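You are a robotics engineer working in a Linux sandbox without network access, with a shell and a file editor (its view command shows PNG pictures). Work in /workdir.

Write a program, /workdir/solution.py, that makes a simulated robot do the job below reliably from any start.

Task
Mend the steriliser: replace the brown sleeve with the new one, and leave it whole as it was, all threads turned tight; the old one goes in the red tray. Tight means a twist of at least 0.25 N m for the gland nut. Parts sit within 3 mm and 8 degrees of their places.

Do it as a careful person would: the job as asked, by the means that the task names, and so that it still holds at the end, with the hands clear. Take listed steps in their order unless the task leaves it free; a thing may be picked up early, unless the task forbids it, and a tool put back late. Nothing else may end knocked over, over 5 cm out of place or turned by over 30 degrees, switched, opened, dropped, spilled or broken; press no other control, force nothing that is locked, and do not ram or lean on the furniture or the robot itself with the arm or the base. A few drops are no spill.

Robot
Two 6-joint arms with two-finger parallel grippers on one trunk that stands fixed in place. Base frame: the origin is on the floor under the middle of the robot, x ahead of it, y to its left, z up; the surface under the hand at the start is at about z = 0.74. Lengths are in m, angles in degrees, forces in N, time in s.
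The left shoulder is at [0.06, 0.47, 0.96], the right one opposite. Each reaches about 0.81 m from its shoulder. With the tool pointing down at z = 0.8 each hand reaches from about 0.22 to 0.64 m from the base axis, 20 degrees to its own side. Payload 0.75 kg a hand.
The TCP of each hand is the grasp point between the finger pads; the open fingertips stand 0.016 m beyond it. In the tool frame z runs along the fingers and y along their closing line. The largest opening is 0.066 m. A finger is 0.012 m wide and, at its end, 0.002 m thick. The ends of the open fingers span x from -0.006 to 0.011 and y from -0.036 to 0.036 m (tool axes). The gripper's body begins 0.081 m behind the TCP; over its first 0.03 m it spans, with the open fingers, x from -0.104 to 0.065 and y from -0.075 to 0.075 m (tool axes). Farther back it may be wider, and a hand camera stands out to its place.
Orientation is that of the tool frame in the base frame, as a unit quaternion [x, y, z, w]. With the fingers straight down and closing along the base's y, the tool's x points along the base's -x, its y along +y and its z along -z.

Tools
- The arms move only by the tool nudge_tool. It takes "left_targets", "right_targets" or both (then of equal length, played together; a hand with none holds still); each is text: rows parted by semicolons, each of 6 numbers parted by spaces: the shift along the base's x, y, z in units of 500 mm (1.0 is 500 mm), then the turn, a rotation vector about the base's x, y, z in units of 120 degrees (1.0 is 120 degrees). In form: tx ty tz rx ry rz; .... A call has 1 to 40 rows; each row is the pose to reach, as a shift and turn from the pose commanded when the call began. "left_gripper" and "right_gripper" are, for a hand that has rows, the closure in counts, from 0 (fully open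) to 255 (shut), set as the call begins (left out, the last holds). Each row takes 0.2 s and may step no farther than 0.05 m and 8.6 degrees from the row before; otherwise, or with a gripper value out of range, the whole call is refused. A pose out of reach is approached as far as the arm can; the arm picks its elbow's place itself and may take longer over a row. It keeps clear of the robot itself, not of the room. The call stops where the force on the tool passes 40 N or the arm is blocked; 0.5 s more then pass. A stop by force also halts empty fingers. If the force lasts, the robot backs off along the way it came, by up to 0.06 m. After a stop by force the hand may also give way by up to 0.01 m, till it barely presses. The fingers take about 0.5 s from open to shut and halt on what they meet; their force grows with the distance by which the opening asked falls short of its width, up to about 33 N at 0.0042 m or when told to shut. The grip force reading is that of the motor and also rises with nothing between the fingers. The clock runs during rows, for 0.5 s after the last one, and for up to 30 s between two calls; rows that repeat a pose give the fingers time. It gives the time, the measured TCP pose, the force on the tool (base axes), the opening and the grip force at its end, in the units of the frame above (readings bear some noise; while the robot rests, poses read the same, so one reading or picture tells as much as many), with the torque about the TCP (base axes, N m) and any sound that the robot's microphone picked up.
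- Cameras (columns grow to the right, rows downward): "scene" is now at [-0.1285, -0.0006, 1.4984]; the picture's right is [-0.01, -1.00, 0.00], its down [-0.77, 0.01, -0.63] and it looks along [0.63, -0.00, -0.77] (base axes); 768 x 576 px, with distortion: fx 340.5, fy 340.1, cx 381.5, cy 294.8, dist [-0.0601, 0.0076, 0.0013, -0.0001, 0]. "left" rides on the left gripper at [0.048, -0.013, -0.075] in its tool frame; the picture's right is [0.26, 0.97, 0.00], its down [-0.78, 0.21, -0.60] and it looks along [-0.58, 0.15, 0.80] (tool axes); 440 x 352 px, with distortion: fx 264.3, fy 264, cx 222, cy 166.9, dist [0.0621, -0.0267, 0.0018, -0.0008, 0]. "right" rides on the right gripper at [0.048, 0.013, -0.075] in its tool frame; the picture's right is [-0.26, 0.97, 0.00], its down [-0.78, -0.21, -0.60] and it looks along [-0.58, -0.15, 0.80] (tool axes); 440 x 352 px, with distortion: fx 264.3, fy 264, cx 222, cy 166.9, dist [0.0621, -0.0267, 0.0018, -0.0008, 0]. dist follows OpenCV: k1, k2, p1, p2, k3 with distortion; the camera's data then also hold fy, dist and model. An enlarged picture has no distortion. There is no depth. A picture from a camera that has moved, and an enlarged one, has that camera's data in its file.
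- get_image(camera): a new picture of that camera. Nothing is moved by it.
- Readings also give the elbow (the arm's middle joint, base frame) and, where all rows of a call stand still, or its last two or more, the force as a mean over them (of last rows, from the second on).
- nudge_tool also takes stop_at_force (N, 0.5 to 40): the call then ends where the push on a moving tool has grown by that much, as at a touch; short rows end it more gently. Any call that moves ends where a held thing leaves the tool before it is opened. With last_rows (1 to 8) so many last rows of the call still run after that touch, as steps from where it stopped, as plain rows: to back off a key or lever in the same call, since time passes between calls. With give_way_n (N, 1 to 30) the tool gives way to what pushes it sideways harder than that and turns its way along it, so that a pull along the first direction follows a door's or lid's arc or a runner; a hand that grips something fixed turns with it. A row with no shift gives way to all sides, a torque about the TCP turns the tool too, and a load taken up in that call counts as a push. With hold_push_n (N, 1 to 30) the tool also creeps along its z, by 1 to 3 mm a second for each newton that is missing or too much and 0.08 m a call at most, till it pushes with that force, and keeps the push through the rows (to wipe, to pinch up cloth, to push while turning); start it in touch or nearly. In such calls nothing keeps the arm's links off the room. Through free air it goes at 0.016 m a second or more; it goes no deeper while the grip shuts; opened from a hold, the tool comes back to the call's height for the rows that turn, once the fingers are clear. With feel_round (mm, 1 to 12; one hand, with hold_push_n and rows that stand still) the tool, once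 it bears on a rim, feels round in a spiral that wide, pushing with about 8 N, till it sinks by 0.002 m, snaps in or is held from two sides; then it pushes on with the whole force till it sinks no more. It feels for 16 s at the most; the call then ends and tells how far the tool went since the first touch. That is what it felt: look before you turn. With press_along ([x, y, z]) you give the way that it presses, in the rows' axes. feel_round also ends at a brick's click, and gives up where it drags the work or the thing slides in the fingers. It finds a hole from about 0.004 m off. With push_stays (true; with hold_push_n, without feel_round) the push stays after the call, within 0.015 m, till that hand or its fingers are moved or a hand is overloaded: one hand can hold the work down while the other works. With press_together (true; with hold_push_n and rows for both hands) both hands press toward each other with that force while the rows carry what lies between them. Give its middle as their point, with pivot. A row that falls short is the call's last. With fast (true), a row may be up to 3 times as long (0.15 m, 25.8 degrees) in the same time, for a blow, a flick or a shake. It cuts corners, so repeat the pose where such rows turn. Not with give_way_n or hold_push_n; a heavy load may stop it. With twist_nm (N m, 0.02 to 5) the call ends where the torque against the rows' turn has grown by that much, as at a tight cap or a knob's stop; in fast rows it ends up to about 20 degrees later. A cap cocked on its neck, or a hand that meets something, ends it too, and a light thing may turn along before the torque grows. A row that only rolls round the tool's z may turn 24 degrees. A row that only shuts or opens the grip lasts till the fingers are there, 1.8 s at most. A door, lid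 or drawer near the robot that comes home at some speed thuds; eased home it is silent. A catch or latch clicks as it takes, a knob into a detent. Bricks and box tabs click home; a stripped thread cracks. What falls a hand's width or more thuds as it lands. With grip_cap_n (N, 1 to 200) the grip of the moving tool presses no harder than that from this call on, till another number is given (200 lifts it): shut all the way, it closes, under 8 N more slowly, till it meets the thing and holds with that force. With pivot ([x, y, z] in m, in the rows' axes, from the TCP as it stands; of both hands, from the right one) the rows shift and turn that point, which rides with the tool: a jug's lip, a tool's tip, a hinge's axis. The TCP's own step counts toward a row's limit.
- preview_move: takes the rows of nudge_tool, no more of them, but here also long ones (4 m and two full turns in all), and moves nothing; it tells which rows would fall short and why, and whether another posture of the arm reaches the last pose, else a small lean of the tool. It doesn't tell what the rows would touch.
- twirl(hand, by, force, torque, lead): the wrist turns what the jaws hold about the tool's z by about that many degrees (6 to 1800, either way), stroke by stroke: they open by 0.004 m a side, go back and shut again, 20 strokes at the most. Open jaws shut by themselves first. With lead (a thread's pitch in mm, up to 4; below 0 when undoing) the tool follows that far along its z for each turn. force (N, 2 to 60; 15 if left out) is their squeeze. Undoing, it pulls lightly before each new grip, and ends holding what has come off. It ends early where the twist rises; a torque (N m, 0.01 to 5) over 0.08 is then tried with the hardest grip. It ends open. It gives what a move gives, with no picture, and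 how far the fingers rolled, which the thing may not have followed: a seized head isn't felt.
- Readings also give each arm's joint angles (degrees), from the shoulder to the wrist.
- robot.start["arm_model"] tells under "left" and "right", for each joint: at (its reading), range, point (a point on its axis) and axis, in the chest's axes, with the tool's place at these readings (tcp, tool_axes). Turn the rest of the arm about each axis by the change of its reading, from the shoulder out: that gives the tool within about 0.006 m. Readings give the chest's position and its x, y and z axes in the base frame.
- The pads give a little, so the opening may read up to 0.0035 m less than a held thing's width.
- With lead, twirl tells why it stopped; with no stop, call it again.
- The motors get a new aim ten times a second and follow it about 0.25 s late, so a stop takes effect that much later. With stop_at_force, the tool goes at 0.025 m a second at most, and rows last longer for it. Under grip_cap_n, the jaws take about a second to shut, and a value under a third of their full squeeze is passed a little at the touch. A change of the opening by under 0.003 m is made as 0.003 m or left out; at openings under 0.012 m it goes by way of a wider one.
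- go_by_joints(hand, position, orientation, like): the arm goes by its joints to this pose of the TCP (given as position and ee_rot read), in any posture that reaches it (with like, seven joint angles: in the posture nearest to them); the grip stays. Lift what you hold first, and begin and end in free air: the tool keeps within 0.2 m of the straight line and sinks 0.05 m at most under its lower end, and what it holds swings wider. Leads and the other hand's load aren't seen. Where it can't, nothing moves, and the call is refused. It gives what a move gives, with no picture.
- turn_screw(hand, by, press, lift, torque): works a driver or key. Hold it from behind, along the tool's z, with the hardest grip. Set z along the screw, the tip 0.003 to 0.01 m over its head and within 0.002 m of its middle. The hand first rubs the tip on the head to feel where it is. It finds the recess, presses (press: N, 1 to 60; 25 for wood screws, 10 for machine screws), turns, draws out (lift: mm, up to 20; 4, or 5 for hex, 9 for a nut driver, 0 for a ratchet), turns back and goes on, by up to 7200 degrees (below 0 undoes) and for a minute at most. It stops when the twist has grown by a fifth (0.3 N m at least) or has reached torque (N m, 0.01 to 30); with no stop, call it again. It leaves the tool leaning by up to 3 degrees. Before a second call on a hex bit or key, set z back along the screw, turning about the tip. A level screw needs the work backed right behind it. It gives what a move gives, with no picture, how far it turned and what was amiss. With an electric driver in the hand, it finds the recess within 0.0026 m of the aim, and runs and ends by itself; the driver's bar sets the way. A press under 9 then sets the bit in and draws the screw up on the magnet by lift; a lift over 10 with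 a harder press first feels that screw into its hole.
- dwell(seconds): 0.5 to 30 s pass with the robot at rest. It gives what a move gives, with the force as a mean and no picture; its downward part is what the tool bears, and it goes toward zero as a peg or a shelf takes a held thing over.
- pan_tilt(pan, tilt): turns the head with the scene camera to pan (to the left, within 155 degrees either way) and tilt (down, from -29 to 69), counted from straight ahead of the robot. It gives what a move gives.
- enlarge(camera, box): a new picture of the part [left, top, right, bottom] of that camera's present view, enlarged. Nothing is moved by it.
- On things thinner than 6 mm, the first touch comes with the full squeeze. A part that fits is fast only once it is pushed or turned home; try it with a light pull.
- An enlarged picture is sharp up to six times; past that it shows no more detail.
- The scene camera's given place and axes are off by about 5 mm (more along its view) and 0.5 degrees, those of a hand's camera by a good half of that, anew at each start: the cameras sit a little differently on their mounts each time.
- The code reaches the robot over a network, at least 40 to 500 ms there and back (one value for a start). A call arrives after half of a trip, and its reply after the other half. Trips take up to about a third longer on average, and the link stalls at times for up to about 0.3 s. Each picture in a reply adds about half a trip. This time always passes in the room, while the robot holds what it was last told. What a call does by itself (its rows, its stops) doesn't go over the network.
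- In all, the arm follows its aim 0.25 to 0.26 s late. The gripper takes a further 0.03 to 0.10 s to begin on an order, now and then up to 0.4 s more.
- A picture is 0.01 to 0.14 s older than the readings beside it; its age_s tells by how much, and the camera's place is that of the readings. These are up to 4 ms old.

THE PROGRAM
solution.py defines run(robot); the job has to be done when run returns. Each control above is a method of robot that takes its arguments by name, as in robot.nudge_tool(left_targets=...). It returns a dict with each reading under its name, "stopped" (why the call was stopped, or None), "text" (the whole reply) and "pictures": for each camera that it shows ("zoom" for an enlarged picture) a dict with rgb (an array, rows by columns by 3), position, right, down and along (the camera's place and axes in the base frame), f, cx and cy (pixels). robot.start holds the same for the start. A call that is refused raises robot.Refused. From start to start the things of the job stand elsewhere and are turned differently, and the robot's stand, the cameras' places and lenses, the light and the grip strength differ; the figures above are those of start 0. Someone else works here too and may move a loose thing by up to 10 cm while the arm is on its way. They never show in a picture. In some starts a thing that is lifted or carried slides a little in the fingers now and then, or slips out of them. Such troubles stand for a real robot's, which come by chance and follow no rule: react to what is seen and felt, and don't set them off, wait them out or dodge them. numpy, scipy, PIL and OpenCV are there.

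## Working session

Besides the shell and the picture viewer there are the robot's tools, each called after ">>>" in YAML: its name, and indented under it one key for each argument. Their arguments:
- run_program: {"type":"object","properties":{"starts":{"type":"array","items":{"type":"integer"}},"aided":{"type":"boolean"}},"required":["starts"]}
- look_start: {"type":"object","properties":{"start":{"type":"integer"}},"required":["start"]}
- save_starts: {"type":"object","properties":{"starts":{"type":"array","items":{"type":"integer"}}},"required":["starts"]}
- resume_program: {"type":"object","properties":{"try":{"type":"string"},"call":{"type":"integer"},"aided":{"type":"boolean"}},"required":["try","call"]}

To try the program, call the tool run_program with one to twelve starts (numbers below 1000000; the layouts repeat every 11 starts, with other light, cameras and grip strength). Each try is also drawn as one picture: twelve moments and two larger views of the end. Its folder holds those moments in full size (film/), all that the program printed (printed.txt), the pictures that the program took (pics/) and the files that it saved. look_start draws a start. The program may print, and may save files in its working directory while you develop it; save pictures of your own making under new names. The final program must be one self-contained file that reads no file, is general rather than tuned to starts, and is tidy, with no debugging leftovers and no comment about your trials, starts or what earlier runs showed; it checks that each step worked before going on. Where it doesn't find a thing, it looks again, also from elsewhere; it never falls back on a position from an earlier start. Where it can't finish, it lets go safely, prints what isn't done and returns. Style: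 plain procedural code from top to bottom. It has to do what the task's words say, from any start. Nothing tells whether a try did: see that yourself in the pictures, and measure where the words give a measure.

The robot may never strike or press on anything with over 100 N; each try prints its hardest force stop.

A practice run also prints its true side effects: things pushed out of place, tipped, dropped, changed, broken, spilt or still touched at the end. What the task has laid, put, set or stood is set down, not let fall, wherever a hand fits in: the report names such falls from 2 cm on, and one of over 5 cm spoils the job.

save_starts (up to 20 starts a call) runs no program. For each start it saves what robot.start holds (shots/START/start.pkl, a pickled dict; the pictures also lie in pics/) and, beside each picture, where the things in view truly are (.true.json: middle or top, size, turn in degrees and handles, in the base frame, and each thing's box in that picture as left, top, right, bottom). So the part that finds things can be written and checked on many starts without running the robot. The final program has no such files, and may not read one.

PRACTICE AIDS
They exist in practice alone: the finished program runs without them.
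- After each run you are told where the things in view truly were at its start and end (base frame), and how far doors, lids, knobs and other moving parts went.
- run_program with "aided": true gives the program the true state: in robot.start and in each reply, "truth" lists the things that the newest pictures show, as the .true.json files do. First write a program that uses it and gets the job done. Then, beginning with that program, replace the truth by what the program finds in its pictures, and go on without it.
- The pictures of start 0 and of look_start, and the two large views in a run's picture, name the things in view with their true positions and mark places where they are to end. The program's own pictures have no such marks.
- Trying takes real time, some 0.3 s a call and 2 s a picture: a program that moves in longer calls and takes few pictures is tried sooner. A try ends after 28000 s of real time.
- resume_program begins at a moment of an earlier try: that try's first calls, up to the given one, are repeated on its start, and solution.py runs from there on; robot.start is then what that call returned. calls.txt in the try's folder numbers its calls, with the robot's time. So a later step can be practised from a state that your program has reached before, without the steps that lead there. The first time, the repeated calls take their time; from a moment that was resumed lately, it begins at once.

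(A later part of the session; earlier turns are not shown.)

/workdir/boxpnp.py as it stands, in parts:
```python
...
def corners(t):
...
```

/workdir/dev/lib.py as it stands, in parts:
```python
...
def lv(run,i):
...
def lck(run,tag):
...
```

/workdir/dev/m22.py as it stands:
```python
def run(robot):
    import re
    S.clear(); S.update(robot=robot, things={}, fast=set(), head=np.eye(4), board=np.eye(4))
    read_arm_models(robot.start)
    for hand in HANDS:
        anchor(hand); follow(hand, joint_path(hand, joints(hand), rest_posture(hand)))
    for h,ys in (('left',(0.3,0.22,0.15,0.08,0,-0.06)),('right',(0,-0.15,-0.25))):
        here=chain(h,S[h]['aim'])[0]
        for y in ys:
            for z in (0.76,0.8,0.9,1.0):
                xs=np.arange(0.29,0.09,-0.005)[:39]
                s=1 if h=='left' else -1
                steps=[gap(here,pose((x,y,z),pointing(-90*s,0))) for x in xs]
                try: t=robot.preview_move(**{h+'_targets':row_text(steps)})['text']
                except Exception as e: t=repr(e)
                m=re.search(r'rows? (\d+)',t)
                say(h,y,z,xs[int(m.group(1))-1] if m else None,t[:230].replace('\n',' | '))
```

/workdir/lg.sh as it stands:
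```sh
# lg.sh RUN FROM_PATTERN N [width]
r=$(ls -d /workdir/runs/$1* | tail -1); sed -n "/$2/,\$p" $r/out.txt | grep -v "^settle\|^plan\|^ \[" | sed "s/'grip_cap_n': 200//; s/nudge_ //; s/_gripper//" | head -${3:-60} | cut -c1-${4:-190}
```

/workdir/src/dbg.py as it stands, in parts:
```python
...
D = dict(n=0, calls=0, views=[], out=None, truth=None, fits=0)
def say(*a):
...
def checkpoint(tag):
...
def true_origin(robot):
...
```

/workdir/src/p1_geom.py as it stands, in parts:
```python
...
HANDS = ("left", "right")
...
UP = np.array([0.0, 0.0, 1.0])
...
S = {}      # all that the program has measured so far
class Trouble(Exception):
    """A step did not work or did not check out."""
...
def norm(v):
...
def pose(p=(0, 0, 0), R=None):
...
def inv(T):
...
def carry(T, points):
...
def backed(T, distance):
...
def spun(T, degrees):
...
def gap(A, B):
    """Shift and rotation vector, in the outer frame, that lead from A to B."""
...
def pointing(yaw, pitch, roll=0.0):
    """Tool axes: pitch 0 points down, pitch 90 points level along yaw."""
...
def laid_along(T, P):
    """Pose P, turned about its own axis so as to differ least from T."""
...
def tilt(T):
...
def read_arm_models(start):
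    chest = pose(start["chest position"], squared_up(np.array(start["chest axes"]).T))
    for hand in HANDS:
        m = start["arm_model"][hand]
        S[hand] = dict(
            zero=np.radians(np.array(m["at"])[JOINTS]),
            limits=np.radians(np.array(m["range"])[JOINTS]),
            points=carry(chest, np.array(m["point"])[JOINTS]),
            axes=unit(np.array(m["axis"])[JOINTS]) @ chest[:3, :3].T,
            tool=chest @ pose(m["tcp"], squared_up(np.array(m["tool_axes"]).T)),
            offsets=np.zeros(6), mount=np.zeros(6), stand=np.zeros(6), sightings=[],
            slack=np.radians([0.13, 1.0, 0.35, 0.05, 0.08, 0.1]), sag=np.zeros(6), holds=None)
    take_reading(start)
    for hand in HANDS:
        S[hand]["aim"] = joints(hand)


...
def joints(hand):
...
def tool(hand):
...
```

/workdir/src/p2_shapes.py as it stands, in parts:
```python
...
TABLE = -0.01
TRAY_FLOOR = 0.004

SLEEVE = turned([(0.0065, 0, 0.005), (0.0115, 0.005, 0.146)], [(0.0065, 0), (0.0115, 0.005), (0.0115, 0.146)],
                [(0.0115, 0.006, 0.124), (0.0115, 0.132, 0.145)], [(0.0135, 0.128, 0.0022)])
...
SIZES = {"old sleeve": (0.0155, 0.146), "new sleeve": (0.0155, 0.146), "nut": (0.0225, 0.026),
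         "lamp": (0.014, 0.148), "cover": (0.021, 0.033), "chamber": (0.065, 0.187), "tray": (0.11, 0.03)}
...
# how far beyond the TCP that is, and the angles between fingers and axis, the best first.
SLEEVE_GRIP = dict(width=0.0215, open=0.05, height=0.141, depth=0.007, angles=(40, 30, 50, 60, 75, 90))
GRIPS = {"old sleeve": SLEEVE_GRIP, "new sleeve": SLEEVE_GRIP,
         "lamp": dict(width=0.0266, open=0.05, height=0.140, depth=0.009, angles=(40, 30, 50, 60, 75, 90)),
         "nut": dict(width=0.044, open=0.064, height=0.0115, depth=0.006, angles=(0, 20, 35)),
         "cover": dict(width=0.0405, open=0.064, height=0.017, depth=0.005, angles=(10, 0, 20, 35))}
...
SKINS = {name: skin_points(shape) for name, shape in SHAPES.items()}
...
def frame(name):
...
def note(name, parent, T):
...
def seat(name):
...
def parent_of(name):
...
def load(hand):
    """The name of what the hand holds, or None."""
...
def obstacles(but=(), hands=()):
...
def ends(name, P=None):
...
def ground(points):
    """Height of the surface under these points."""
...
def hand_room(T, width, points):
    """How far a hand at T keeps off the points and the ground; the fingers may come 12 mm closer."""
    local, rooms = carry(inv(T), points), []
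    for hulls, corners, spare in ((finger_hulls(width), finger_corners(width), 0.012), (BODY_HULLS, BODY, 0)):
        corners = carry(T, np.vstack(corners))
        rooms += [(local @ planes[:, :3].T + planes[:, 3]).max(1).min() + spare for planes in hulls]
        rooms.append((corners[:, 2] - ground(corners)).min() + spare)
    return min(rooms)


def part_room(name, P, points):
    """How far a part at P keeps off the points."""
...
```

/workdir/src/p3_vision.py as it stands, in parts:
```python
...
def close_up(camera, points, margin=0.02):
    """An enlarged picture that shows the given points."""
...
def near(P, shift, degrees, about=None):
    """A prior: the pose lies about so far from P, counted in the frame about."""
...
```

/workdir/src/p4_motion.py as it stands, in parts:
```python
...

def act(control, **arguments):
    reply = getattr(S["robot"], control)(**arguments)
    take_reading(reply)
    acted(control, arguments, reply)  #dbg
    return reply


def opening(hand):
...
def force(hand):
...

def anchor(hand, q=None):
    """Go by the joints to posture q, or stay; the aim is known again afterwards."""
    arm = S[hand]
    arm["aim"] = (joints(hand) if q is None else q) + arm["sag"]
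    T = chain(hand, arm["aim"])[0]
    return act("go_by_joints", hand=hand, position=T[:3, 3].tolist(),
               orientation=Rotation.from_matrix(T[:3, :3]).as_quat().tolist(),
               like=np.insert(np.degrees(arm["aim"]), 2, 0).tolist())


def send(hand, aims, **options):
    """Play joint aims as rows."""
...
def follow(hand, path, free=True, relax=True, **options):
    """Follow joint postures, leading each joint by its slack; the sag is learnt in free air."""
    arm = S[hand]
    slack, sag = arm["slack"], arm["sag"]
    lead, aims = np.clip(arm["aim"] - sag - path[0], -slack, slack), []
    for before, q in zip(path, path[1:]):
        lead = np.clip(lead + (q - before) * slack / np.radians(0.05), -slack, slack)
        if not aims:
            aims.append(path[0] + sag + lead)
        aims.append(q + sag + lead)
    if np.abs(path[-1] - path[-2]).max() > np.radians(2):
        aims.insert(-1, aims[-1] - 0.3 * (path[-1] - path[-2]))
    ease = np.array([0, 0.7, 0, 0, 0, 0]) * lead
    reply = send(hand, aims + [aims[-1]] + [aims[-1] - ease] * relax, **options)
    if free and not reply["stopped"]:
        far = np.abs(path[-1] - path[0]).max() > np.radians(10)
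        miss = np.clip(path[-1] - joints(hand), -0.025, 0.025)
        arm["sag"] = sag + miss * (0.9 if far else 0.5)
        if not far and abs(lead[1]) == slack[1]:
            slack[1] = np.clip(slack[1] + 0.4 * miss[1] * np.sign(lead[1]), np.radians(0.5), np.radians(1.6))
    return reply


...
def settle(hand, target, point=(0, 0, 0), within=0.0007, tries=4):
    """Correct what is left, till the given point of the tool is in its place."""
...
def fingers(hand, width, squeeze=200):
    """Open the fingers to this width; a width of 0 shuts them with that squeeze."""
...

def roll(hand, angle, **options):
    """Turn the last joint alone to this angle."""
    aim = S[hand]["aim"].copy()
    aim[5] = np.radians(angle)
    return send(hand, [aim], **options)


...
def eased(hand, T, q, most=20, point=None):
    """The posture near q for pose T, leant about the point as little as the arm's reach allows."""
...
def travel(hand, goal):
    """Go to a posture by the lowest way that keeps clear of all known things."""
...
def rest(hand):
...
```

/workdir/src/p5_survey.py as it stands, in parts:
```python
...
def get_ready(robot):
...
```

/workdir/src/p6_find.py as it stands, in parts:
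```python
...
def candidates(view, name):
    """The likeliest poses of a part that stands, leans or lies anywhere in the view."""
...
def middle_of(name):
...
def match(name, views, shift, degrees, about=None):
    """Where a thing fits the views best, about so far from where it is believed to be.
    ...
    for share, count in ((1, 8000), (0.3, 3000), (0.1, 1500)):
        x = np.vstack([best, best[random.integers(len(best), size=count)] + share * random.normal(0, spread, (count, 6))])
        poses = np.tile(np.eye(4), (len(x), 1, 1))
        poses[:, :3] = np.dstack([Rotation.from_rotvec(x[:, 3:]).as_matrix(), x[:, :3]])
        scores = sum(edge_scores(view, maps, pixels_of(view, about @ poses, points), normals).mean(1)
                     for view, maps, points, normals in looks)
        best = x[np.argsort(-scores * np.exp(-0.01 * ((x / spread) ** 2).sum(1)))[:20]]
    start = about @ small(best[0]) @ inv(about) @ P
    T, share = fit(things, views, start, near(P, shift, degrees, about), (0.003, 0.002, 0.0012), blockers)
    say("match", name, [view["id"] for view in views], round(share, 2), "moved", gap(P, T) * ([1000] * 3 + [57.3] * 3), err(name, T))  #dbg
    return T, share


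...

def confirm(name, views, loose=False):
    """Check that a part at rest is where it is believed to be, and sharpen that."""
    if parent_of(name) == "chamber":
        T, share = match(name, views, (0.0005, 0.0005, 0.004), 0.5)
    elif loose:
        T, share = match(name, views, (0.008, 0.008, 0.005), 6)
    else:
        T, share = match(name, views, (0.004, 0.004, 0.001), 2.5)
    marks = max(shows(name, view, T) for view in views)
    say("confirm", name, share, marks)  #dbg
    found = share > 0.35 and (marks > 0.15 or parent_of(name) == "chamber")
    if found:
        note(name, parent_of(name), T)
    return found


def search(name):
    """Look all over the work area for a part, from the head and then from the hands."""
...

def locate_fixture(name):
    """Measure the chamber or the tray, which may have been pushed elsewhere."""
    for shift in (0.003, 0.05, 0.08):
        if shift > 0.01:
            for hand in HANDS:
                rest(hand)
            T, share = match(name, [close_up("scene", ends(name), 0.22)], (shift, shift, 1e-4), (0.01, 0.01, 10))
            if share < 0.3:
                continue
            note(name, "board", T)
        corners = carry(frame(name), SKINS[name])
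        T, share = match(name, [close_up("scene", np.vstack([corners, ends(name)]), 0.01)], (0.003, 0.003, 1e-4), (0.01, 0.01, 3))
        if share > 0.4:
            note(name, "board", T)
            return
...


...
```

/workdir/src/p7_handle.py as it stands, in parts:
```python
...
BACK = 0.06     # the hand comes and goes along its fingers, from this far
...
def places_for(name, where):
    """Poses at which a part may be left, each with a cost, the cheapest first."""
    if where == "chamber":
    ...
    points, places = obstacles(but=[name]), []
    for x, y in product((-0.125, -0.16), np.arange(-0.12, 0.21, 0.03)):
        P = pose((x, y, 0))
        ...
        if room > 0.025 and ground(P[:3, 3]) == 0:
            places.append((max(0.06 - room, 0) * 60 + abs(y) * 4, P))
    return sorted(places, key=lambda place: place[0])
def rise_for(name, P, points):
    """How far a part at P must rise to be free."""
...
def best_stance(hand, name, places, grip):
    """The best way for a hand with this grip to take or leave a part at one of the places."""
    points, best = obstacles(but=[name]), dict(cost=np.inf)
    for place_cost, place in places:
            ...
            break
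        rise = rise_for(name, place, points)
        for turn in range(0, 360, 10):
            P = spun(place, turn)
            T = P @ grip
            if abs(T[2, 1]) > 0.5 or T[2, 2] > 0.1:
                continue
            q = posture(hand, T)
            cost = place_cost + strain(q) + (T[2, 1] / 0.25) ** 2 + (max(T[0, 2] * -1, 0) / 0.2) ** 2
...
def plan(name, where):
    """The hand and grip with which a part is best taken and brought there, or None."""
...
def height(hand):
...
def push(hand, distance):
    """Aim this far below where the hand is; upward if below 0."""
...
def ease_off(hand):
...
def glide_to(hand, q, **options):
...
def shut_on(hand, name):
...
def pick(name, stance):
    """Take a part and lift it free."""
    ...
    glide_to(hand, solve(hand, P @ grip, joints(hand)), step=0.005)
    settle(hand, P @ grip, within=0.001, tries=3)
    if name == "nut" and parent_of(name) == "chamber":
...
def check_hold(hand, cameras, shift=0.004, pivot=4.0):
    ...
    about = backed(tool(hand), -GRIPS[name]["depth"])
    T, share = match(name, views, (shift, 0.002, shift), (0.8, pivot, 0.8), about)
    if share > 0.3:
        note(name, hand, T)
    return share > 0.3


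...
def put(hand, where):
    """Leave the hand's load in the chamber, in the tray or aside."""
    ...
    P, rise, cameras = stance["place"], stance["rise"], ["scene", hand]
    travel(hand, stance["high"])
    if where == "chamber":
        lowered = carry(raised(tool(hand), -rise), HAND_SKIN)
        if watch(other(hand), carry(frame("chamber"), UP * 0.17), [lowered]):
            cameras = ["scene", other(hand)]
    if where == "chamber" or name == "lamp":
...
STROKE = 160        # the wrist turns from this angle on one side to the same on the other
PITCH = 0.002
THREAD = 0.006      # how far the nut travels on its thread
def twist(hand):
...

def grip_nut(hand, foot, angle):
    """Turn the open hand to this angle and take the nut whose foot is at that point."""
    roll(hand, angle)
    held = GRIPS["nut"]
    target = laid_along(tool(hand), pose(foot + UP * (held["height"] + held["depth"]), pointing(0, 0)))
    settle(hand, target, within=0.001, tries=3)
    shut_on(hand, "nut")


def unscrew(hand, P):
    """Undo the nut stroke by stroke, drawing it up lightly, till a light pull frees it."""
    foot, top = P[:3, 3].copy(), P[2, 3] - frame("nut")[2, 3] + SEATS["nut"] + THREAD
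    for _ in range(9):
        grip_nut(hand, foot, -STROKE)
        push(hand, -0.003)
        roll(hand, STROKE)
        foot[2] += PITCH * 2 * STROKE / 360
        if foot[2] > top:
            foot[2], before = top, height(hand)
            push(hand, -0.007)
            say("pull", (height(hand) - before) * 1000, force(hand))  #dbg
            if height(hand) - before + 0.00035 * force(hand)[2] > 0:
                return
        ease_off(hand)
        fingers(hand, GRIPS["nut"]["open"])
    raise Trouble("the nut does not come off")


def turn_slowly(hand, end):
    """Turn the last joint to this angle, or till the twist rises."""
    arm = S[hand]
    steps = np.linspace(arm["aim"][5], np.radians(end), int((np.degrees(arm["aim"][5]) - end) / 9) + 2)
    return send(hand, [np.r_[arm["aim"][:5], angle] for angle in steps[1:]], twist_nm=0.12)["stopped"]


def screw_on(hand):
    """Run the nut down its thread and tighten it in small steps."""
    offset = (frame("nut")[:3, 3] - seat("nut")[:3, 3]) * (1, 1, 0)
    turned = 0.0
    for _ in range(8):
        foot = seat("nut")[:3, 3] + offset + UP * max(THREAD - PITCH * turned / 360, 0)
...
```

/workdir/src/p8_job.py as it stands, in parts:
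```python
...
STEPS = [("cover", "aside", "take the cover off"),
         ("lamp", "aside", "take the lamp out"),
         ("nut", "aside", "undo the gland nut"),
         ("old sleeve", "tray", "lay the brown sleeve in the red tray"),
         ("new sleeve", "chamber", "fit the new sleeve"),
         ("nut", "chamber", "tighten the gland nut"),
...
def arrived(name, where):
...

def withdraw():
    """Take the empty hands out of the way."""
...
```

```bash
cd /workdir && sh lg.sh 028_start24 "===== old sleeve" 72 150 | grep -v "^travel"
```

```text
===== old sleeve tray
match chamber [184] 0.74 moved [-0.    0.   -0.01 -0.01  0.01  0.  ] 
match tray [185] 0.48 moved [ 0.6   0.08 -0.06  0.   -0.   -0.52] 
match old sleeve [186] 0.72 moved [-0.33 -0.07  0.06 -0.09  0.43 -0.  ] ERR [ 0.  -0.3 -0.4] tilt 0.5/0
confirm old sleeve 0.7188 0.2432
  #187 t361 l {'left': 61, } p [-155.1  284.3  358.5] F [-0.6, -0.7, -0.4] Tz -0.01 o 0.0502 0.0
  #188 t367 l  p [-37.7 -44.  181.1] F [-2.4, 5.4, 0.0] Tz -0.09 o 0.0502 0.1
match chamber [189] 0.57 moved [ 2.62  1.33  0.96 -0.08 -0.31 -0.  ] ERR [3.  2.1 1. ] tilt 0.3/0
  #190 t369 l  p [-16.1 -16.9 173.5] F [2.9, -4.6, -0.6] Tz 0.07 o 0.0502 0.1
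match chamber [191] 0.56 moved [ 1.18  0.72  0.91 -0.02 -0.03 -0.  ] ERR [1.9 1.4 0.9] tilt 0.0/0
  #192 t372 l  p [ -2.3  -1.  160. ] F [1.0, -1.4, -0.8] Tz 0.0 o 0.0502 0.1
  #193 t373 l  p [ -1.2  -2.7 166.3] F [3.0, -4.6, -1.9] Tz 0.11 o 0.0502 0.0
  #194 t375 l  p [ -1.5  -2.8 165.8] F [-0.7, 3.5, -0.5] Tz -0.1 o 0.0502 0.0
  #195 t376 l  p [ -1.8  -2.4 163.9] F [1.1, -1.2, -0.1] Tz -0.06 o 0.0502 0.0
  #196 t378 l {'left': 255, } p [ -2.   -2.  164.3] F [0.6, -1.0, 0.7] Tz -0.02 o 0.0264 29.9
  #197 t383 l  p [ -2.9  -0.8 303.2] F [-1.5, 2.5, -2.5] Tz -0.11 o 0.0214 29.9
match old sleeve [198, 199] 0.84 moved [-1.77 -2.86 -2.28 -0.18  0.05  0.  ] ERR [ 0.1 -0.1  0.2] tilt 0.9/0
  #200 t392 l  p [ -55.4 -132.5  224.5] F [-0.9, 1.6, -1.2] Tz 0.07 o 0.0211 30.1
  #201 t397 l  p [-105.1 -191.1   50.4] F [1.8, -3.7, 0.4] Tz 0.08 o 0.0211 30.3
match old sleeve [202, 203] 0.82 moved [ 0.25  1.31 -5.48  0.03  3.51  0.46] ERR [-0.7  0.5  0.9] tilt 84.6/85
  #204 t399 l  p [-104.9 -193.3   30. ] F [0.7, -4.6, -0.9] Tz 0.11 o 0.0211 29.7
  #205 t401 l  p [-104.7 -194.3   22.2] F [-1.8, 6.0, 1.9] Tz 0.06 o 0.0211 30.3
lower 2.449
  #206 t402 l  p [-104.  -195.2   21.9] F [-2.2, 6.1, 3.8] Tz 0.11 o 0.0211 29.9
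  #207 t404 l  p [-104.1 -196.3   21.6] F [0.9, -1.1, -0.5] Tz -0.01 o 0.0211 30.1
  #208 t405 l {'left': 61, } p [-103.9 -196.5   22.3] F [1.1, -1.4, -1.0] Tz 0.02 o 0.0496 0.1
  #209 t408 l  p [-135.4 -196.2   74. ] F [1.9, -5.6, -1.3] Tz -0.01 o 0.0502 0.1
  #210 t415 l  p [-99.5 239.5 356.2] F [2.9, -0.6, 2.8] Tz -0.02 o 0.0502 0.1
  #211 t417 l  p [-157.2  284.2  362.9] F [1.3, -0.8, 3.0] Tz -0.02 o 0.0502 0.0
match chamber [212] 0.79 moved [ 0.39 -0.43 -0.14 -0.    0.    0.03] 
match tray [213] 0.53 moved [-0.41 -0.62 -0.08  0.   -0.    0.39] 
match old sleeve [214] 0.86 moved [ 1.71 -6.61 -0.41 -0.51 -0.4   0.41] ERR [ 0.8  0.1 -1.2] tilt 88.4/88
confirm old sleeve 0.8634 0.2465
CHECKPOINT s4 214
===== new sleeve chamber
match chamber [215] 0.79 moved [ 0.1   0.02 -0.13 -0.    0.   -0.  ] 
match new sleeve [216] 0.78 moved [ 0.87 -2.06 -0.61 -0.98 -0.42 -3.26] ERR [0.3 0.2 0.3] tilt 0.3/0
confirm new sleeve 0.7754 0.9084
  #217 t423 l {'left': 61, } p [-157.7  284.9  361.8] F [-0.4, 0.6, 0.0] Tz -0.02 o 0.0502 0.1
  #218 t426 l  p [ 76.1 129.8 191.5] F [-2.1, 2.2, -0.4] Tz -0.02 o 0.0502 0.1
match new sleeve [219] 0.72 moved [-0.78 -1.63 -0.74 -0.14  0.6  -0.  ] ERR [ 0.3 -1.3 -0.4] tilt 0.3/0
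  #220 t429 l  p [ 91.4 115.8 168.3] F [-1.6, 1.1, -0.3] Tz -0.06 o 0.0502 0.1
match new sleeve [221] 0.74 moved [-0.89 -1.61 -0.3  -0.1   0.57  0.  ] ERR [ 0.1 -1.3  0. ] tilt 0.3/0
  #222 t432 l  p [ 99.6 108.4 146.5] F [-1.8, 0.8, 0.3] Tz -0.05 o 0.0502 0.0
  #223 t434 l {'left': 255, } p [100.4 107.7 147.2] F [-2.1, 0.8, 0.8] Tz 0.05 o 0.0288 30.3
  #224 t436 l  p [ 99.8 107.2 175.8] F [-2.3, -0.5, -2.4] Tz -0.01 o 0.0288 30.2
match new sleeve [225, 226] 0.76 moved [-0.57  0.63  1.22  0.33  1.08 -0.01] ERR [-0.8 -0.7  0.8] tilt 1.6/2
  #227 t442 l  p [ -4.4   2.8 303.4] F [2.0, -2.3, 0.2] Tz -0.02 o 0.0288 29.9
  #228 t447 r  p [ -45.3 -166.9  212.8] F [-2.9, -3.6, -1.7] Tz -0.03 o 0.066 0.1
match chamber [230] 0.57 moved [ 0.59  1.02 -0.56 -0.11 -0.08  0.  ] ERR [ 0.7  1.4 -0.8] tilt 0.1/0
match new sleeve [229, 230] 0.67 moved [ 1.13 -0.56 -0.96  0.12  0.76  0.  ] ERR [ 1.6 -0.2 -0.6] tilt 1.1/0
  #231 t450 l  p [ -7.4   3.3 303.9] F [3.0, -2.1, 1.0] Tz -0.01 o 0.0288 30.1
match chamber [233] 0.6 moved [ 0.59  0.86 -0.43 -0.11 -0.13  0.  ] ERR [ 0.7  1.2 -0.7] tilt 0.1/0
match new sleeve [232, 233] 0.66 moved [-0.07  0.02 -0.31  0.03  0.    0.  ] ERR [ 1.2  0.3 -0.2] tilt 0.1/1
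line up new sleeve [ 0.07 -0.1   1.49 -0.04 -0.01  0.  ]
  #234 t454 l  p [ -7.    2.7 278.4] F [0.2, -0.2, 2.0] Tz 0.0 o 0.0288 30.0
lower 1.027
  #235 t461 l {'stop_at_force': 20} p [ -6.4   3.1 166.1] F [1.1, -0.3, 1.5] Tz 0.03 o 0.0288 29.7
lower 0.7233
  #236 t462 l  p [ -5.6   2.5 165.7] F [-0.7, 0.0, 4.6] Tz 0.02 o 0.0288 30.0
  #237 t463 l  p [ -5.4   2.7 165.7] F [0.8, -0.8, -1.5] Tz 0.03 o 0.0288 30.1
  #238 t465 l {'left': 61, } p [ -5.5   2.5 165.8] F [1.2, -1.0, 1.0] Tz 0.03 o 0.0499 0.2
  #239 t467 l  p [-33.2  16.8 219.2] F [2.5, -2.4, 0.3] Tz 0.01 o 0.0499 0.0
  #240 t471 l  p [-154.6  283.1  359.5] F [1.2, -0.1, 1.9] Tz -0.01 o 0.0499 0.0
```

```bash
cd /workdir && mkdir -p bak && cp -r src bak/src_028 && python3 - <<'E'
import re
def sub(f,a,b,n=1):
    s=open(f).read(); assert s.count(a)>=1,(f,a); assert n!=1 or s.count(a)==1,(f,a,s.count(a)); open(f,'w').write(s.replace(a,b))
p1,p2,p3,p4,p5,p6,p7,p8=[__import__('glob').glob('src/p%d*.py'%i)[0] for i in range(1,9)]
# keep-out
sub(p2,'TRAY_FLOOR = 0.004\n','TRAY_FLOOR = 0.004\nPLINTH = (0.19, 0.83)       # how far forward and how high the robot\'s own stand reaches (base frame)\n')
sub(p2,'''    """How far a hand at T keeps off the points and the ground; the fingers may come 12 mm closer."""''','''    """How far a hand at T keeps off the points, the ground and the plinth; fingers may come closer."""''')
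sub(p2,'''        rooms.append((corners[:, 2] - ground(corners)).min() + spare)
''','''        rooms.append((corners[:, 2] - ground(corners)).min() + spare)
        rooms.append((carry(inv(S["board"]), corners)[:, ::2] - PLINTH).max(1).min())
''')
sub(p2,'height=0.141, depth=0.007','height=0.143, depth=0.007')
# motion
sub(p4,'''    reply = getattr(S["robot"], control)(**arguments)
''','''    try:
        reply = getattr(S["robot"], control)(**arguments)
    except S["robot"].Refused as refusal:
        raise Trouble("%s was refused: %s" % (control, refusal))
''')
sub(p4,'''def anchor(hand, q=None):
    """Go by the joints to posture q, or stay; the aim is known again afterwards."""
    arm = S[hand]
    arm["aim"] = (joints(hand) if q is None else q) + arm["sag"]
''','''def anchor(hand):
    """Aim the arm at the posture that it has, so that the aim is known again."""
    arm = S[hand]
    arm["aim"] = joints(hand) + arm["sag"]
''')
sub(p4,'''            anchor(hand)
            break
''','''            reply = dict(reply, stopped=True)
            anchor(hand)
            break
''')
sub(p4,'''        arm["sag"] = sag + miss * (0.9 if far else 0.5)
''','''        arm["sag"] = np.clip(sag + miss * (0.9 if far else 0.5), -MOST_SAG, MOST_SAG)
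''')
sub(p4,'''def act(control''','''MOST_SAG = np.radians([0.5, 3.5, 2.0, 1.0, 1.0, 1.0])


def act(control''')
sub(p4,'''def roll(hand, angle, **options):
    """Turn the last joint alone to this angle."""
    aim = S[hand]["aim"].copy()
    aim[5] = np.radians(angle)
    return send(hand, [aim], **options)
''','''def rolled(hand, q):
    """The last joint's angle in degrees, counted the way that undoes a thread."""
    return np.degrees(q[5]) * S[hand]["sense"]


def roll(hand, angles, **options):
    """Turn the last joint alone to this angle, or through these angles."""
    arm = S[hand]
    return send(hand, [np.r_[arm["aim"][:5], angle * arm["sense"]] for angle in np.radians(np.atleast_1d(angles))],
                **options)
''')
sub(p1,'''sightings=[],
            slack=np.radians([0.13, 1.0, 0.35, 0.05, 0.08, 0.1]), sag=np.zeros(6), holds=None)
''','''
            slack=np.radians([0.13, 1.0, 0.35, 0.05, 0.08, 0.1]), sag=np.zeros(6))
        S[hand]["sense"] = -np.sign(S[hand]["axes"][5] @ S[hand]["tool"][:3, 2])
''')
sub(p1,'stand=np.zeros(6), \n','stand=np.zeros(6),\n')
# match priors
sub(p6,'near(P, shift, degrees, about), (0.003','near(P, spread[:3] / 3, np.degrees(spread[3:]) / 3, about), (0.003')
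sub(p6,'''    else:
        T, share = match(name, views, (0.004, 0.004, 0.001), 2.5)
''','''    else:
        T, share = match(name, views, (0.004, 0.004, 0.001), 0.3 if stands(name) else 2.5)
''')
sub(p6,'''def confirm(name''','''def stands(name):
    """Whether a part stands free on its foot, and so upright."""
    return name != "lamp" and tilt(frame(name)) < 6


def confirm(name''')
sub(p6,'''    if parent_of(name) == "chamber":
        T, share = match(name, views, (0.0005''','''    if parent_of(name) == "board" and stands(name):
        note(name, "board", laid_along(frame(name), middle_of(name) * np.eye(4)))
    if parent_of(name) == "chamber":
        T, share = match(name, views, (0.0005''') if 0 else None
E
grep -n "sightings\|holds" src/*.py | head
```

```text
src/p2_shapes.py:209:    """The name of what the hand holds, or None."""
src/p5_survey.py:110:    """Fit the joints' zero errors, the camera's seat and the arm's stand to the sightings."""
```

```bash
cd /workdir && python3 - <<'E'
import re,glob
def sub(f,a,b,n=1):
    s=open(f).read(); assert s.count(a)>=1,(f,a); assert n!=1 or s.count(a)==1,(f,a,s.count(a)); open(f,'w').write(s.replace(a,b))
p1,p2,p3,p4,p5,p6,p7,p8=[glob.glob('src/p%d*.py'%i)[0] for i in range(1,9)]
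sub(p6,'''def stands(name):
    """Whether a part stands free on its foot, and so upright."""
    return name != "lamp" and tilt(frame(name)) < 6


''','')
sub(p6,'''    else:
        T, share = match(name, views, (0.004, 0.004, 0.001), 0.3 if stands(name) else 2.5)
''','''    elif name != "lamp" and tilt(frame(name)) < 6:
        note(name, "board", pose(middle_of(name)[:3, 3] - UP * SIZES[name][1] / 2))
        T, share = match(name, views, (0.004, 0.004, 0.001), 0.2)
    else:
        T, share = match(name, views, (0.004, 0.004, 0.001), 2.5)
''')
s=open(p6).read()
s=s[:s.index('def locate_fixture')]+'''def whole_view(camera, name):
    return close_up(camera, np.vstack([carry(frame(name), SKINS[name]), ends(name)]), 0.01)


def in_place(name, cameras):
    """Whether one of the cameras shows the chamber or the tray where it was."""
    for camera in cameras:
        T, share = match(name, [whole_view(camera, name)], (0.003, 0.003, 1e-4), (0.01, 0.01, 2))
        if share > 0.35 and norm(gap(frame(name), T)[:3]) < 0.005:
            return True
    return False


def locate_fixture(name):
    """Measure the chamber or the tray, which may have been pushed elsewhere."""
    for shift in (0, 0.05, 0.05, 0.08):
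        if shift:
            T, share = match(name, [close_up("scene", ends(name), 0.22)], (shift, shift, 1e-4), (0.01, 0.01, 10))
            if share > 0.3:
                note(name, "board", T)
        T, share = match(name, [whole_view("scene", name)], (0.003, 0.003, 1e-4), (0.01, 0.01, 3))
        if share > 0.4:
            note(name, "board", T)
            return
        for hand in HANDS:
            if shift:
                rest(hand)
    raise Trouble("the %s was not found" % name)


def locate(name):
    """Find a part, where it was last or else anywhere."""
    if name not in S["things"] or not confirm(name, [close_up("scene", ends(name), 0.025)]):
        search(name)
'''
open(p6,'w').write(s)

sub(p7,'product((-0.125, -0.16), np.arange(-0.12, 0.21, 0.03))','product((-0.1, -0.13, -0.16), np.arange(-0.12, 0.21, 0.03))')
sub(p7,'settle(hand, P @ grip, within=0.001, tries=3)','settle(hand, P @ grip, within=0.001, tries=5)')
sub(p7,'''    T, share = match(name, views, (shift, 0.002, shift), (0.8, pivot, 0.8), about)
    if share > 0.3:
''','''    T, share = match(name, views, (shift, 0.002, shift), (0.8, pivot, 0.8), about)
    if share < 0.45:
        T, share = max((T, share), match(name, views, (0.008, 0.002, 0.008), (1.5, 14, 1.5), about), key=lambda m: m[1])
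    if share > 0.3:
''')
sub(p7,'''    travel(hand, stance["high"])
    if where == "chamber":
''','''    travel(hand, stance["high"])
    if where != "aside" and not in_place(where, cameras):
        raise Trouble("the %s is not where it was" % where)
    if where == "chamber":
''')
s=open(p7).read()
s=s[:s.index('def grip_nut')]+'''def grip_nut(hand, foot, angle):
    """Turn the open hand to this angle and take the nut whose foot is at that point."""
    roll(hand, angle)
    held = GRIPS["nut"]
    target = laid_along(tool(hand), pose(foot + UP * (held["height"] + held["depth"]), pointing(0, 0)))
    settle(hand, target, within=0.0012, tries=4)
    shut_on(hand, "nut")


def break_loose(hand):
    """Undo the tight nut a little, pressing down so that the chamber stays put."""
    for press in (0.002, 0.006):
        push(hand, press)
        for _ in range(4):  #dbg
            roll(hand, rolled(hand, S[hand]["aim"]) + 3)  #dbg
        roll(hand, rolled(hand, joints(hand)) + 18)
        if abs(twist(hand)) < 0.2:
            return
    raise Trouble("the nut does not turn")


def unscrew(hand, P):
    """Undo the nut stroke by stroke, drawing it up lightly, till a light pull frees it."""
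    foot, undone = P[:3, 3].copy(), frame("nut")[2, 3] - seat("nut")[2, 3]
    for _ in range(9):
        grip_nut(hand, foot, -STROKE)
        if undone < 0.0017:
            break_loose(hand)
        S["fast"].discard("nut")
        push(hand, -0.002)
        roll(hand, STROKE)
        rise = min(PITCH * 2 * STROKE / 360, THREAD - undone)
        foot[2], undone = foot[2] + rise, undone + rise
        if undone > THREAD - 1e-6:
            before = height(hand)
            push(hand, -0.007)
            say("pull", (height(hand) - before) * 1000, force(hand))  #dbg
            if height(hand) - before + 0.00035 * force(hand)[2] > 0:
                return
        ease_off(hand)
        fingers(hand, GRIPS["nut"]["open"])
    raise Trouble("the nut does not come off")


def screw_on(hand):
    """Run the nut down its thread and tighten it in small steps."""
    offset = (frame("nut")[:3, 3] - seat("nut")[:3, 3]) * (1, 1, 0)
    turned = 0.0
    for _ in range(8):
        grip_nut(hand, seat("nut")[:3, 3] + offset + UP * max(THREAD - PITCH * turned / 360, 0), STROKE)
        push(hand, 0.002)
        snug = roll(hand, np.linspace(STROKE, -STROKE, 37)[1:], twist_nm=0.12)["stopped"]
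        turned += STROKE - rolled(hand, joints(hand))
        twists = [twist(hand)]
        if snug and turned > 700:
            while max(twists) < 0.36 and len(twists) < 16 and rolled(hand, joints(hand)) > -167:
                roll(hand, rolled(hand, S[hand]["aim"]) - 3)
                twists.append(twist(hand))
        say("screw", turned, twists)  #dbg
        ease_off(hand)
        fingers(hand, GRIPS["nut"]["open"])
        if turned > 700 and max(twists) > 0.33:
            S["fast"].add("nut")
            return
'''
open(p7,'w').write(s)

s=open(p8).read()
s=s[:s.index('def withdraw')]+'''def back_off(hand):
    """Open an empty hand and draw it out from among the things."""
    if not load(hand) and height(hand) < 0.25:
        if S["reading"][hand + "_grip_force"] > 5 or opening(hand) < 0.043:
            ease_off(hand)
            fingers(hand, min(opening(hand) + 0.03, 0.066))
        glide_to(hand, eased(hand, backed(tool(hand), BACK), joints(hand), 32), step=0.012)
    anchor(hand)


def look_round(name, where):
    """Clear the view, and measure all that this step needs or has to keep off."""
    for hand in HANDS:
        if not load(hand):
            rest(hand)
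    locate_fixture("chamber")
    locate_fixture("tray")
    if parent_of(name) not in HANDS:
        for part in GRIPS:
            if part == name or parent_of(part) == "board" and part != "old sleeve":
                locate(part)


def bring(name, where):
    """Bring a part to its place, and look till it is seen to be there."""
    goal, troubled = where, False
    for _ in range(8):
        try:
            for hand in HANDS * troubled:
                troubled = False
                back_off(hand)
            look_round(name, where)
            if parent_of(name) not in HANDS:
                if arrived(name, where):
                    return
                stance, goal = plan(name, where), where
                if stance is None:
                    stance, goal = plan(name, "aside"), "aside"
                if stance is None:
                    raise Trouble("the %s cannot be reached" % name)
                pick(name, stance)
            put(parent_of(name), goal)
        except Trouble as trouble:
            troubled = True
            print("Trying again:", trouble)
            say("TROUBLE", trouble)  #dbg
            checkpoint("t%d" % D["calls"])  #dbg
    raise Trouble("the %s did not get to its place" % name)


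def give_up(hand):
    """Set down what the hand holds and take the hand away."""
    try:
        if load(hand):
            put(hand, "aside")
        else:
            back_off(hand)
        rest(hand)
    except Trouble as trouble:
        print("The %s hand is not clear: %s" % (hand, trouble))


def run(robot):
    done = 0
    try:
        get_ready(robot)
        locate("new sleeve")
        for name, where, _ in STEPS:
            bring(name, where)
            done += 1
        print("The steriliser is mended.")
    except Trouble as trouble:
        print("Stopped:", trouble)
        print("Not done:", "; ".join(step[2] for step in STEPS[done:]))
        for hand in HANDS:
            give_up(hand)
'''
open(p8,'w').write(s)
E
cat > dev/t15.py <<'E'
exec(open('/workdir/dev/lib.py').read())
import time
for s in map(int,sys.argv[1:]):
    run='027_start%d'%s; lck(run,'ready'); v=lv(run,47); S['fast']=set()
    say_=say; out=[]; say=lambda *a: out.append(a)
    P=candidates(v,'new sleeve')[0]; note('new sleeve','board',P); print('=== layout',s%11,P[:3,3]*1000)
    for name,where,_ in STEPS:
        t0=time.time(); st=plan(name,where)
        if st is None: print('NO PLAN',name,where); continue
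        h=st['hand']; b=best_stance(h,name,places_for(name,where),st['grip'])
        print(*out[-1][1:6],'cost %.1f %.1f'%(st['cost'],b['cost']),(b['place'][:2,3]*1000).round(),'elb',np.degrees([st['high'][2],b['high'][2]]).round(),'%.0fs'%(time.time()-t0),end=' | ')
        note(name,'chamber' if where=='chamber' else 'board',b['place'])
    print()
E
(python3 dev/t15.py 11 12 13 14 15 16 > /tmp/a.txt 2>&1 &  python3 dev/t15.py 17 18 19 20 21 > /tmp/b.txt 2>&1; wait); cat /tmp/a.txt /tmp/b.txt
```

```text
=== layout 0 [-13.63 150.2    0.  ]
cover aside right 10 0 cost 0.7 1.7 [-130.    0.] elb [48. 92.] 16s | lamp aside right 40 0 cost 1.4 0.0 [-75. 175.] elb [68. 52.] 1s | nut aside right 0 0 cost 0.8 4.0 [-160.   90.] elb [39. 54.] 3s | old sleeve tray right 90 0 cost 3.1 1.7 [-103. -195.] elb [65. 87.] 4s | new sleeve chamber right 40 0 cost 0.4 1.4 [0. 0.] elb [46. 71.] 2s | nut chamber right 0 0 cost 3.1 0.8 [0. 0.] elb [54. 39.] 1s | lamp chamber right 40 0 cost 0.0 1.4 [0. 0.] elb [52. 68.] 1s | cover chamber right 10 0 cost 1.7 0.7 [0. 0.] elb [92. 48.] 3s | 
=== layout 1 [106.88  54.5   -1.43]
cover aside left 0 0 cost 0.7 2.5 [-130.    0.] elb [ 70. 106.] 29s | lamp aside left 30 0 cost 1.0 0.7 [-75. 175.] elb [ 86. 132.] 2s | nut aside left 0 0 cost 0.2 5.2 [-130.   90.] elb [ 73. 124.] 3s | old sleeve tray left 75 180 cost 1.5 2.5 [  42. -194.] elb [67. 44.] 4s | new sleeve chamber left 75 0 cost 0.4 2.4 [0. 0.] elb [71. 67.] 1s | nut chamber left 0 0 cost 4.1 0.2 [0. 0.] elb [124.  73.] 1s | lamp chamber left 30 0 cost 0.7 1.1 [0. 0.] elb [132.  86.] 2s | cover chamber left 0 0 cost 2.5 0.7 [0. 0.] elb [106.  70.] 3s | 
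=== layout 2 [112.6  111.33 -10.  ]
cover aside left 0 0 cost 0.7 1.5 [-130.    0.] elb [ 67. 107.] 18s | lamp aside left 30 0 cost 0.9 0.7 [-75. 175.] elb [ 84. 128.] 2s | nut aside left 0 0 cost 0.2 3.9 [-160.   90.] elb [ 70. 128.] 3s | old sleeve tray left 75 180 cost 1.6 2.4 [  42. -196.] elb [73. 55.] 3s | new sleeve chamber left 30 0 cost 0.2 1.1 [0. 0.] elb [93. 87.] 1s | nut chamber left 0 0 cost 3.0 0.2 [0. 0.] elb [128.  70.] 1s | lamp chamber left 30 0 cost 0.7 1.0 [0. 0.] elb [128.  85.] 2s | cover chamber left 0 0 cost 1.4 0.7 [0. 0.] elb [107.  67.] 2s | 
=== layout 3 [-31.87 112.53   0.  ]
cover aside left 10 0 cost 0.7 1.7 [-130.    0.] elb [55. 96.] 14s | lamp aside left 30 0 cost 0.9 0.7 [-75. 175.] elb [ 66. 120.] 2s | nut aside left 0 0 cost 0.4 3.4 [-160.  120.] elb [ 39. 116.] 4s | old sleeve tray right 90 0 cost 3.3 1.7 [-103. -198.] elb [56. 71.] 3s | new sleeve chamber left 30 0 cost 0.8 0.9 [0. 0.] elb [109.  69.] 2s | nut chamber left 0 0 cost 2.9 0.4 [0. 0.] elb [116.  39.] 1s | lamp chamber left 30 0 cost 0.7 0.9 [0. 0.] elb [120.  66.] 2s | cover chamber left 10 0 cost 1.7 0.7 [0. 0.] elb [96. 55.] 3s | 
=== layout 4 [-23.68 154.02   0.  ]
cover aside left 10 0 cost 0.7 1.7 [-130.    0.] elb [57. 97.] 11s | lamp aside left 30 0 cost 0.9 0.7 [-75. 175.] elb [ 67. 120.] 2s | nut aside left 0 0 cost 0.3 3.4 [-160.  120.] elb [ 41. 118.] 3s | old sleeve tray right 75 0 cost 2.7 3.0 [  42. -193.] elb [ 45. 105.] 3s | new sleeve chamber left 30 0 cost 0.7 1.0 [0. 0.] elb [110.  70.] 2s | nut chamber left 0 0 cost 2.9 0.3 [0. 0.] elb [118.  41.] 0s | lamp chamber left 30 0 cost 0.7 0.9 [0. 0.] elb [120.  67.] 2s | cover chamber left 10 0 cost 1.7 0.7 [0. 0.] elb [97. 57.] 2s | 
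=== layout 5 [ -2.26 174.     0.  ]
cover aside right 10 0 cost 0.8 3.2 [-130.   60.] elb [37. 46.] 32s | lamp aside right 40 0 cost 1.4 0.6 [-75. 175.] elb [64. 28.] 2s | nut aside left 0 0 cost 1.0 4.8 [-130.  -30.] elb [35. 68.] 3s | old sleeve tray right 75 0 cost 2.6 3.3 [-103. -195.] elb [37. 77.] 3s | new sleeve chamber left 30 0 cost 0.7 0.9 [0. 0.] elb [108.  67.] 2s | nut chamber left 0 0 cost 3.9 1.0 [0. 0.] elb [68. 35.] 1s | lamp chamber right 40 0 cost 0.6 1.4 [0. 0.] elb [28. 65.] 2s | cover chamber right 10 0 cost 2.9 0.8 [0. 0.] elb [46. 37.] 3s | 
=== layout 6 [ 41.7  100.33   0.  ]
cover aside left 10 0 cost 0.7 1.7 [-130.    0.] elb [53. 99.] 15s | lamp aside left 30 0 cost 0.9 0.6 [-75. 175.] elb [ 63. 116.] 2s | nut aside left 0 0 cost 0.4 3.3 [-160.  120.] elb [ 34. 117.] 4s | old sleeve tray right 60 0 cost 2.1 3.6 [  43. -195.] elb [32. 96.] 3s | new sleeve chamber left 30 0 cost 0.1 1.0 [0. 0.] elb [92. 66.] 1s | nut chamber left 0 0 cost 2.8 0.4 [0. 0.] elb [117.  34.] 1s | lamp chamber left 30 0 cost 0.6 0.9 [0. 0.] elb [116.  63.] 1s | cover chamber left 10 0 cost 1.7 0.7 [0. 0.] elb [99. 53.] 2s | 
=== layout 7 [ 99.89 -11.12   0.  ]
cover aside left 10 0 cost 0.7 1.8 [-130.    0.] elb [ 68. 105.] 12s | lamp aside left 30 0 cost 0.9 0.7 [-75. 175.] elb [ 75. 125.] 2s | nut aside left 0 0 cost 0.2 4.0 [-130.   90.] elb [ 56. 114.] 4s | old sleeve tray right 90 0 cost 3.5 1.8 [-104. -196.] elb [45. 53.] 4s | new sleeve chamber left 30 0 cost 0.2 1.0 [0. 0.] elb [69. 78.] 1s | nut chamber left 0 0 cost 2.8 0.2 [0. 0.] elb [114.  56.] 0s | lamp chamber left 30 0 cost 0.7 0.9 [0. 0.] elb [125.  75.] 2s | cover chamber left 10 0 cost 1.8 0.7 [0. 0.] elb [105.  68.] 2s | 
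=== layout 8 [ 16.64 242.29   0.  ]
cover aside right 10 0 cost 0.7 1.7 [-130.    0.] elb [49. 93.] 14s | lamp aside right 40 0 cost 1.5 0.1 [-75. 175.] elb [69. 51.] 2s | nut aside right 0 0 cost 1.3 3.6 [-160.   90.] elb [27. 55.] 3s | old sleeve tray right 90 0 cost 3.2 1.7 [-103. -195.] elb [65. 89.] 4s | new sleeve chamber left 30 0 cost 0.3 1.5 [0. 0.] elb [105.  30.] 2s | nut chamber right 0 0 cost 2.7 1.3 [0. 0.] elb [55. 27.] 2s | lamp chamber right 40 0 cost 0.1 1.5 [0. 0.] elb [51. 69.] 2s | cover chamber right 10 0 cost 1.7 0.7 [0. 0.] elb [93. 49.] 3s | 
=== layout 9 [-87.16 -44.85   0.  ]
cover aside left 10 0 cost 0.7 3.9 [-130.   60.] elb [48. 92.] 45s | lamp aside right 40 0 cost 1.4 0.1 [-75. 175.] elb [68. 39.] 1s | NO PLAN nut aside
old sleeve tray right 75 0 cost 4.4 3.3 [-104. -195.] elb [41. 81.] 4s | new sleeve chamber left 30 0 cost 0.0 2.4 [0. 0.] elb [85. 61.] 4s | nut chamber left 0 0 cost 0.7 0.7 [0. 0.] elb [39. 39.] 2s | lamp chamber right 40 0 cost 0.1 1.5 [0. 0.] elb [39. 68.] 2s | cover chamber right 10 0 cost 3.3 0.7 [0. 0.] elb [49. 46.] 4s | 
=== layout 10 [-97.29   1.43   0.  ]
cover aside left 10 0 cost 0.7 2.3 [-130.   90.] elb [ 53. 113.] 11s | lamp aside left 30 0 cost 0.9 0.6 [-75. 175.] elb [ 64. 120.] 1s | nut aside left 0 0 cost 0.9 4.2 [-160.  -90.] elb [36. 61.] 3s | old sleeve tray right 75 180 cost 2.4 2.4 [  43. -193.] elb [ 73. 106.] 3s | new sleeve chamber left 30 0 cost 0.2 1.0 [0. 0.] elb [101.  68.] 2s | nut chamber left 0 0 cost 2.7 0.9 [0. 0.] elb [61. 36.] 1s | lamp chamber left 30 0 cost 0.6 0.9 [0. 0.] elb [120.  64.] 1s | cover chamber left 10 0 cost 1.9 0.7 [0. 0.] elb [114.  53.] 2s | 
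```

```bash
cd /workdir && python3 - <<'E'
import re,glob
def sub(f,a,b,n=1):
    s=open(f).read(); assert s.count(a)>=1,(f,a); assert n!=1 or s.count(a)==1,(f,a,s.count(a)); open(f,'w').write(s.replace(a,b))
p1,p2,p3,p4,p5,p6,p7,p8=[glob.glob('src/p%d*.py'%i)[0] for i in range(1,9)]
sub(p7,'''    for x, y in product((-0.1, -0.13, -0.16), np.arange(-0.12, 0.21, 0.03)):
        P = pose((x, y, 0))
        room = part_room(name, P, points)
        if room > 0.025 and ground(P[:3, 3]) == 0:
''','''    for x, y in list(product((-0.1, -0.13, -0.16), np.arange(-0.12, 0.21, 0.03))) + [(-0.09, 0.31), (-0.02, 0.3)]:
        P = pose((x, y, ground((x, y, 0))))
        room = part_room(name, P, points)
        if room > 0.025 and (P[2, 3] == 0 or y > 0.25):
''')
sub(p7,'''        rise = rise_for(name, place, points)
        for turn in range(0, 360, 10):
            P = spun(place, turn)
            T = P @ grip
            if abs(T[2, 1]) > 0.5 or T[2, 2] > 0.1:
                continue
''','''        rise = rise_for(name, place, everything)
        points = everything[np.linalg.norm((everything - place[:3, 3])[:, :2], axis=1) < 0.3]
        for turn in range(0, 360, 10):
            P = spun(place, turn)
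            T = P @ grip
            if abs(T[2, 1]) > 0.5 or T[2, 2] > 0.1 or hand_room(T, GRIPS[name]["open"], points[::5]) < 0.011:
                continue
''')
sub(p7,'points, best = obstacles(but=[name]), dict(cost=np.inf)','everything, best = obstacles(but=[name]), dict(cost=np.inf)')
E
(python3 dev/t15.py 20 > /tmp/a.txt 2>&1 &  python3 -m cProfile -s cumtime dev/t15.py 16 > /tmp/b.txt 2>&1; wait); cat /tmp/a.txt; head -32 /tmp/b.txt | cut -c1-150 | tail -26
```

```text
=== layout 9 [-87.16 -44.85   0.  ]
cover aside left 10 0 cost 0.7 3.6 [-20. 300.] elb [ 48. 122.] 9s | lamp aside right 40 0 cost 1.4 0.1 [-75. 175.] elb [68. 39.] 2s | nut aside left 0 0 cost 0.7 6.4 [-90. 310.] elb [ 39. 134.] 2s | old sleeve tray right 75 0 cost 3.8 3.3 [-104. -195.] elb [43. 81.] 3s | new sleeve chamber left 30 0 cost 0.0 0.9 [0. 0.] elb [85. 64.] 2s | nut chamber left 0 0 cost 3.2 0.7 [0. 0.] elb [134.  39.] 1s | lamp chamber right 40 0 cost 0.1 1.5 [0. 0.] elb [39. 68.] 2s | cover chamber left 10 0 cost 2.4 0.7 [0. 0.] elb [122.  48.] 2s | 
   ncalls  tottime  percall  cumtime  percall filename:lineno(function)
    512/1    0.057    0.000   34.815   34.815 {built-in method builtins.exec}
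        1    0.002    0.002   34.815   34.815 t15.py:1(<module>)
      155    0.141    0.001   31.761    0.205 <string>:1334(best_stance)
        8    0.003    0.000   28.627    3.578 <string>:1363(plan)
     6446    0.727    0.000   15.156    0.002 <string>:181(solve)
    21114    1.952    0.000   12.465    0.001 <string>:464(hand_room)
     4897    0.137    0.000   11.194    0.002 <string>:197(posture)
    50852    2.790    0.000   10.581    0.000 <string>:139(chain)
     3322    0.073    0.000    7.358    0.002 <string>:828(eased)
74906/67938    0.034    0.000    6.167    0.000 {built-in method builtins.min}
     8710    0.012    0.000    6.138    0.001 <string>:1351(<genexpr>)
   740826    5.736    0.000    5.736    0.000 {method 'reduce' of 'numpy.ufunc' objects}
    44930    0.227    0.000    4.727    0.000 <string>:79(gap)
   204777    0.105    0.000    4.495    0.000 {method 'max' of 'numpy.ndarray' objects}
   204794    0.063    0.000    4.390    0.000 _methods.py:41(_amax)
    42376    1.198    0.000    3.840    0.000 <string>:452(ground)
    44930    0.998    0.000    3.820    0.000 <string>:42(rotvec)
    60117    0.917    0.000    3.142    0.000 numeric.py:1556(cross)
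   335524    0.237    0.000    2.648    0.000 <string>:38(rot)
   335524    2.313    0.000    2.313    0.000 {Rodrigues}
        1    0.057    0.057    2.289    2.289 <string>:1100(candidates)
   544234    1.952    0.000    2.026    0.000 <string>:63(carry)
   180383    0.534    0.000    2.013    0.000 numeric.py:1482(moveaxis)
   553518    0.744    0.000    1.981    0.000 <string>:46(pose)
       71    0.004    0.000    1.965    0.028 __init__.py:1(<module>)
```

```bash
cd /workdir && sed -i 's/places.append((max(0.06 - room, 0) \* 60 + abs(y) \* 4, P))/places.append((max(0.06 - room, 0) * 60 + abs(y) * 4 + 2 * (y > 0.25), P))/' src/p7_handle.py && cat > dev/m23.py <<'E'
run_=run; bring_=bring; get_ready_=get_ready
def bring(name,where):
    checkpoint('%s_%s'%(name.replace(' ',''),where)); say('=====',name,where); bring_(name,where)
def run(robot):
    true_origin(robot); D['draw']=False
    run_(robot); checkpoint('end')
E
python3 build.py dev/m23.py
```

```text
(no output)
```

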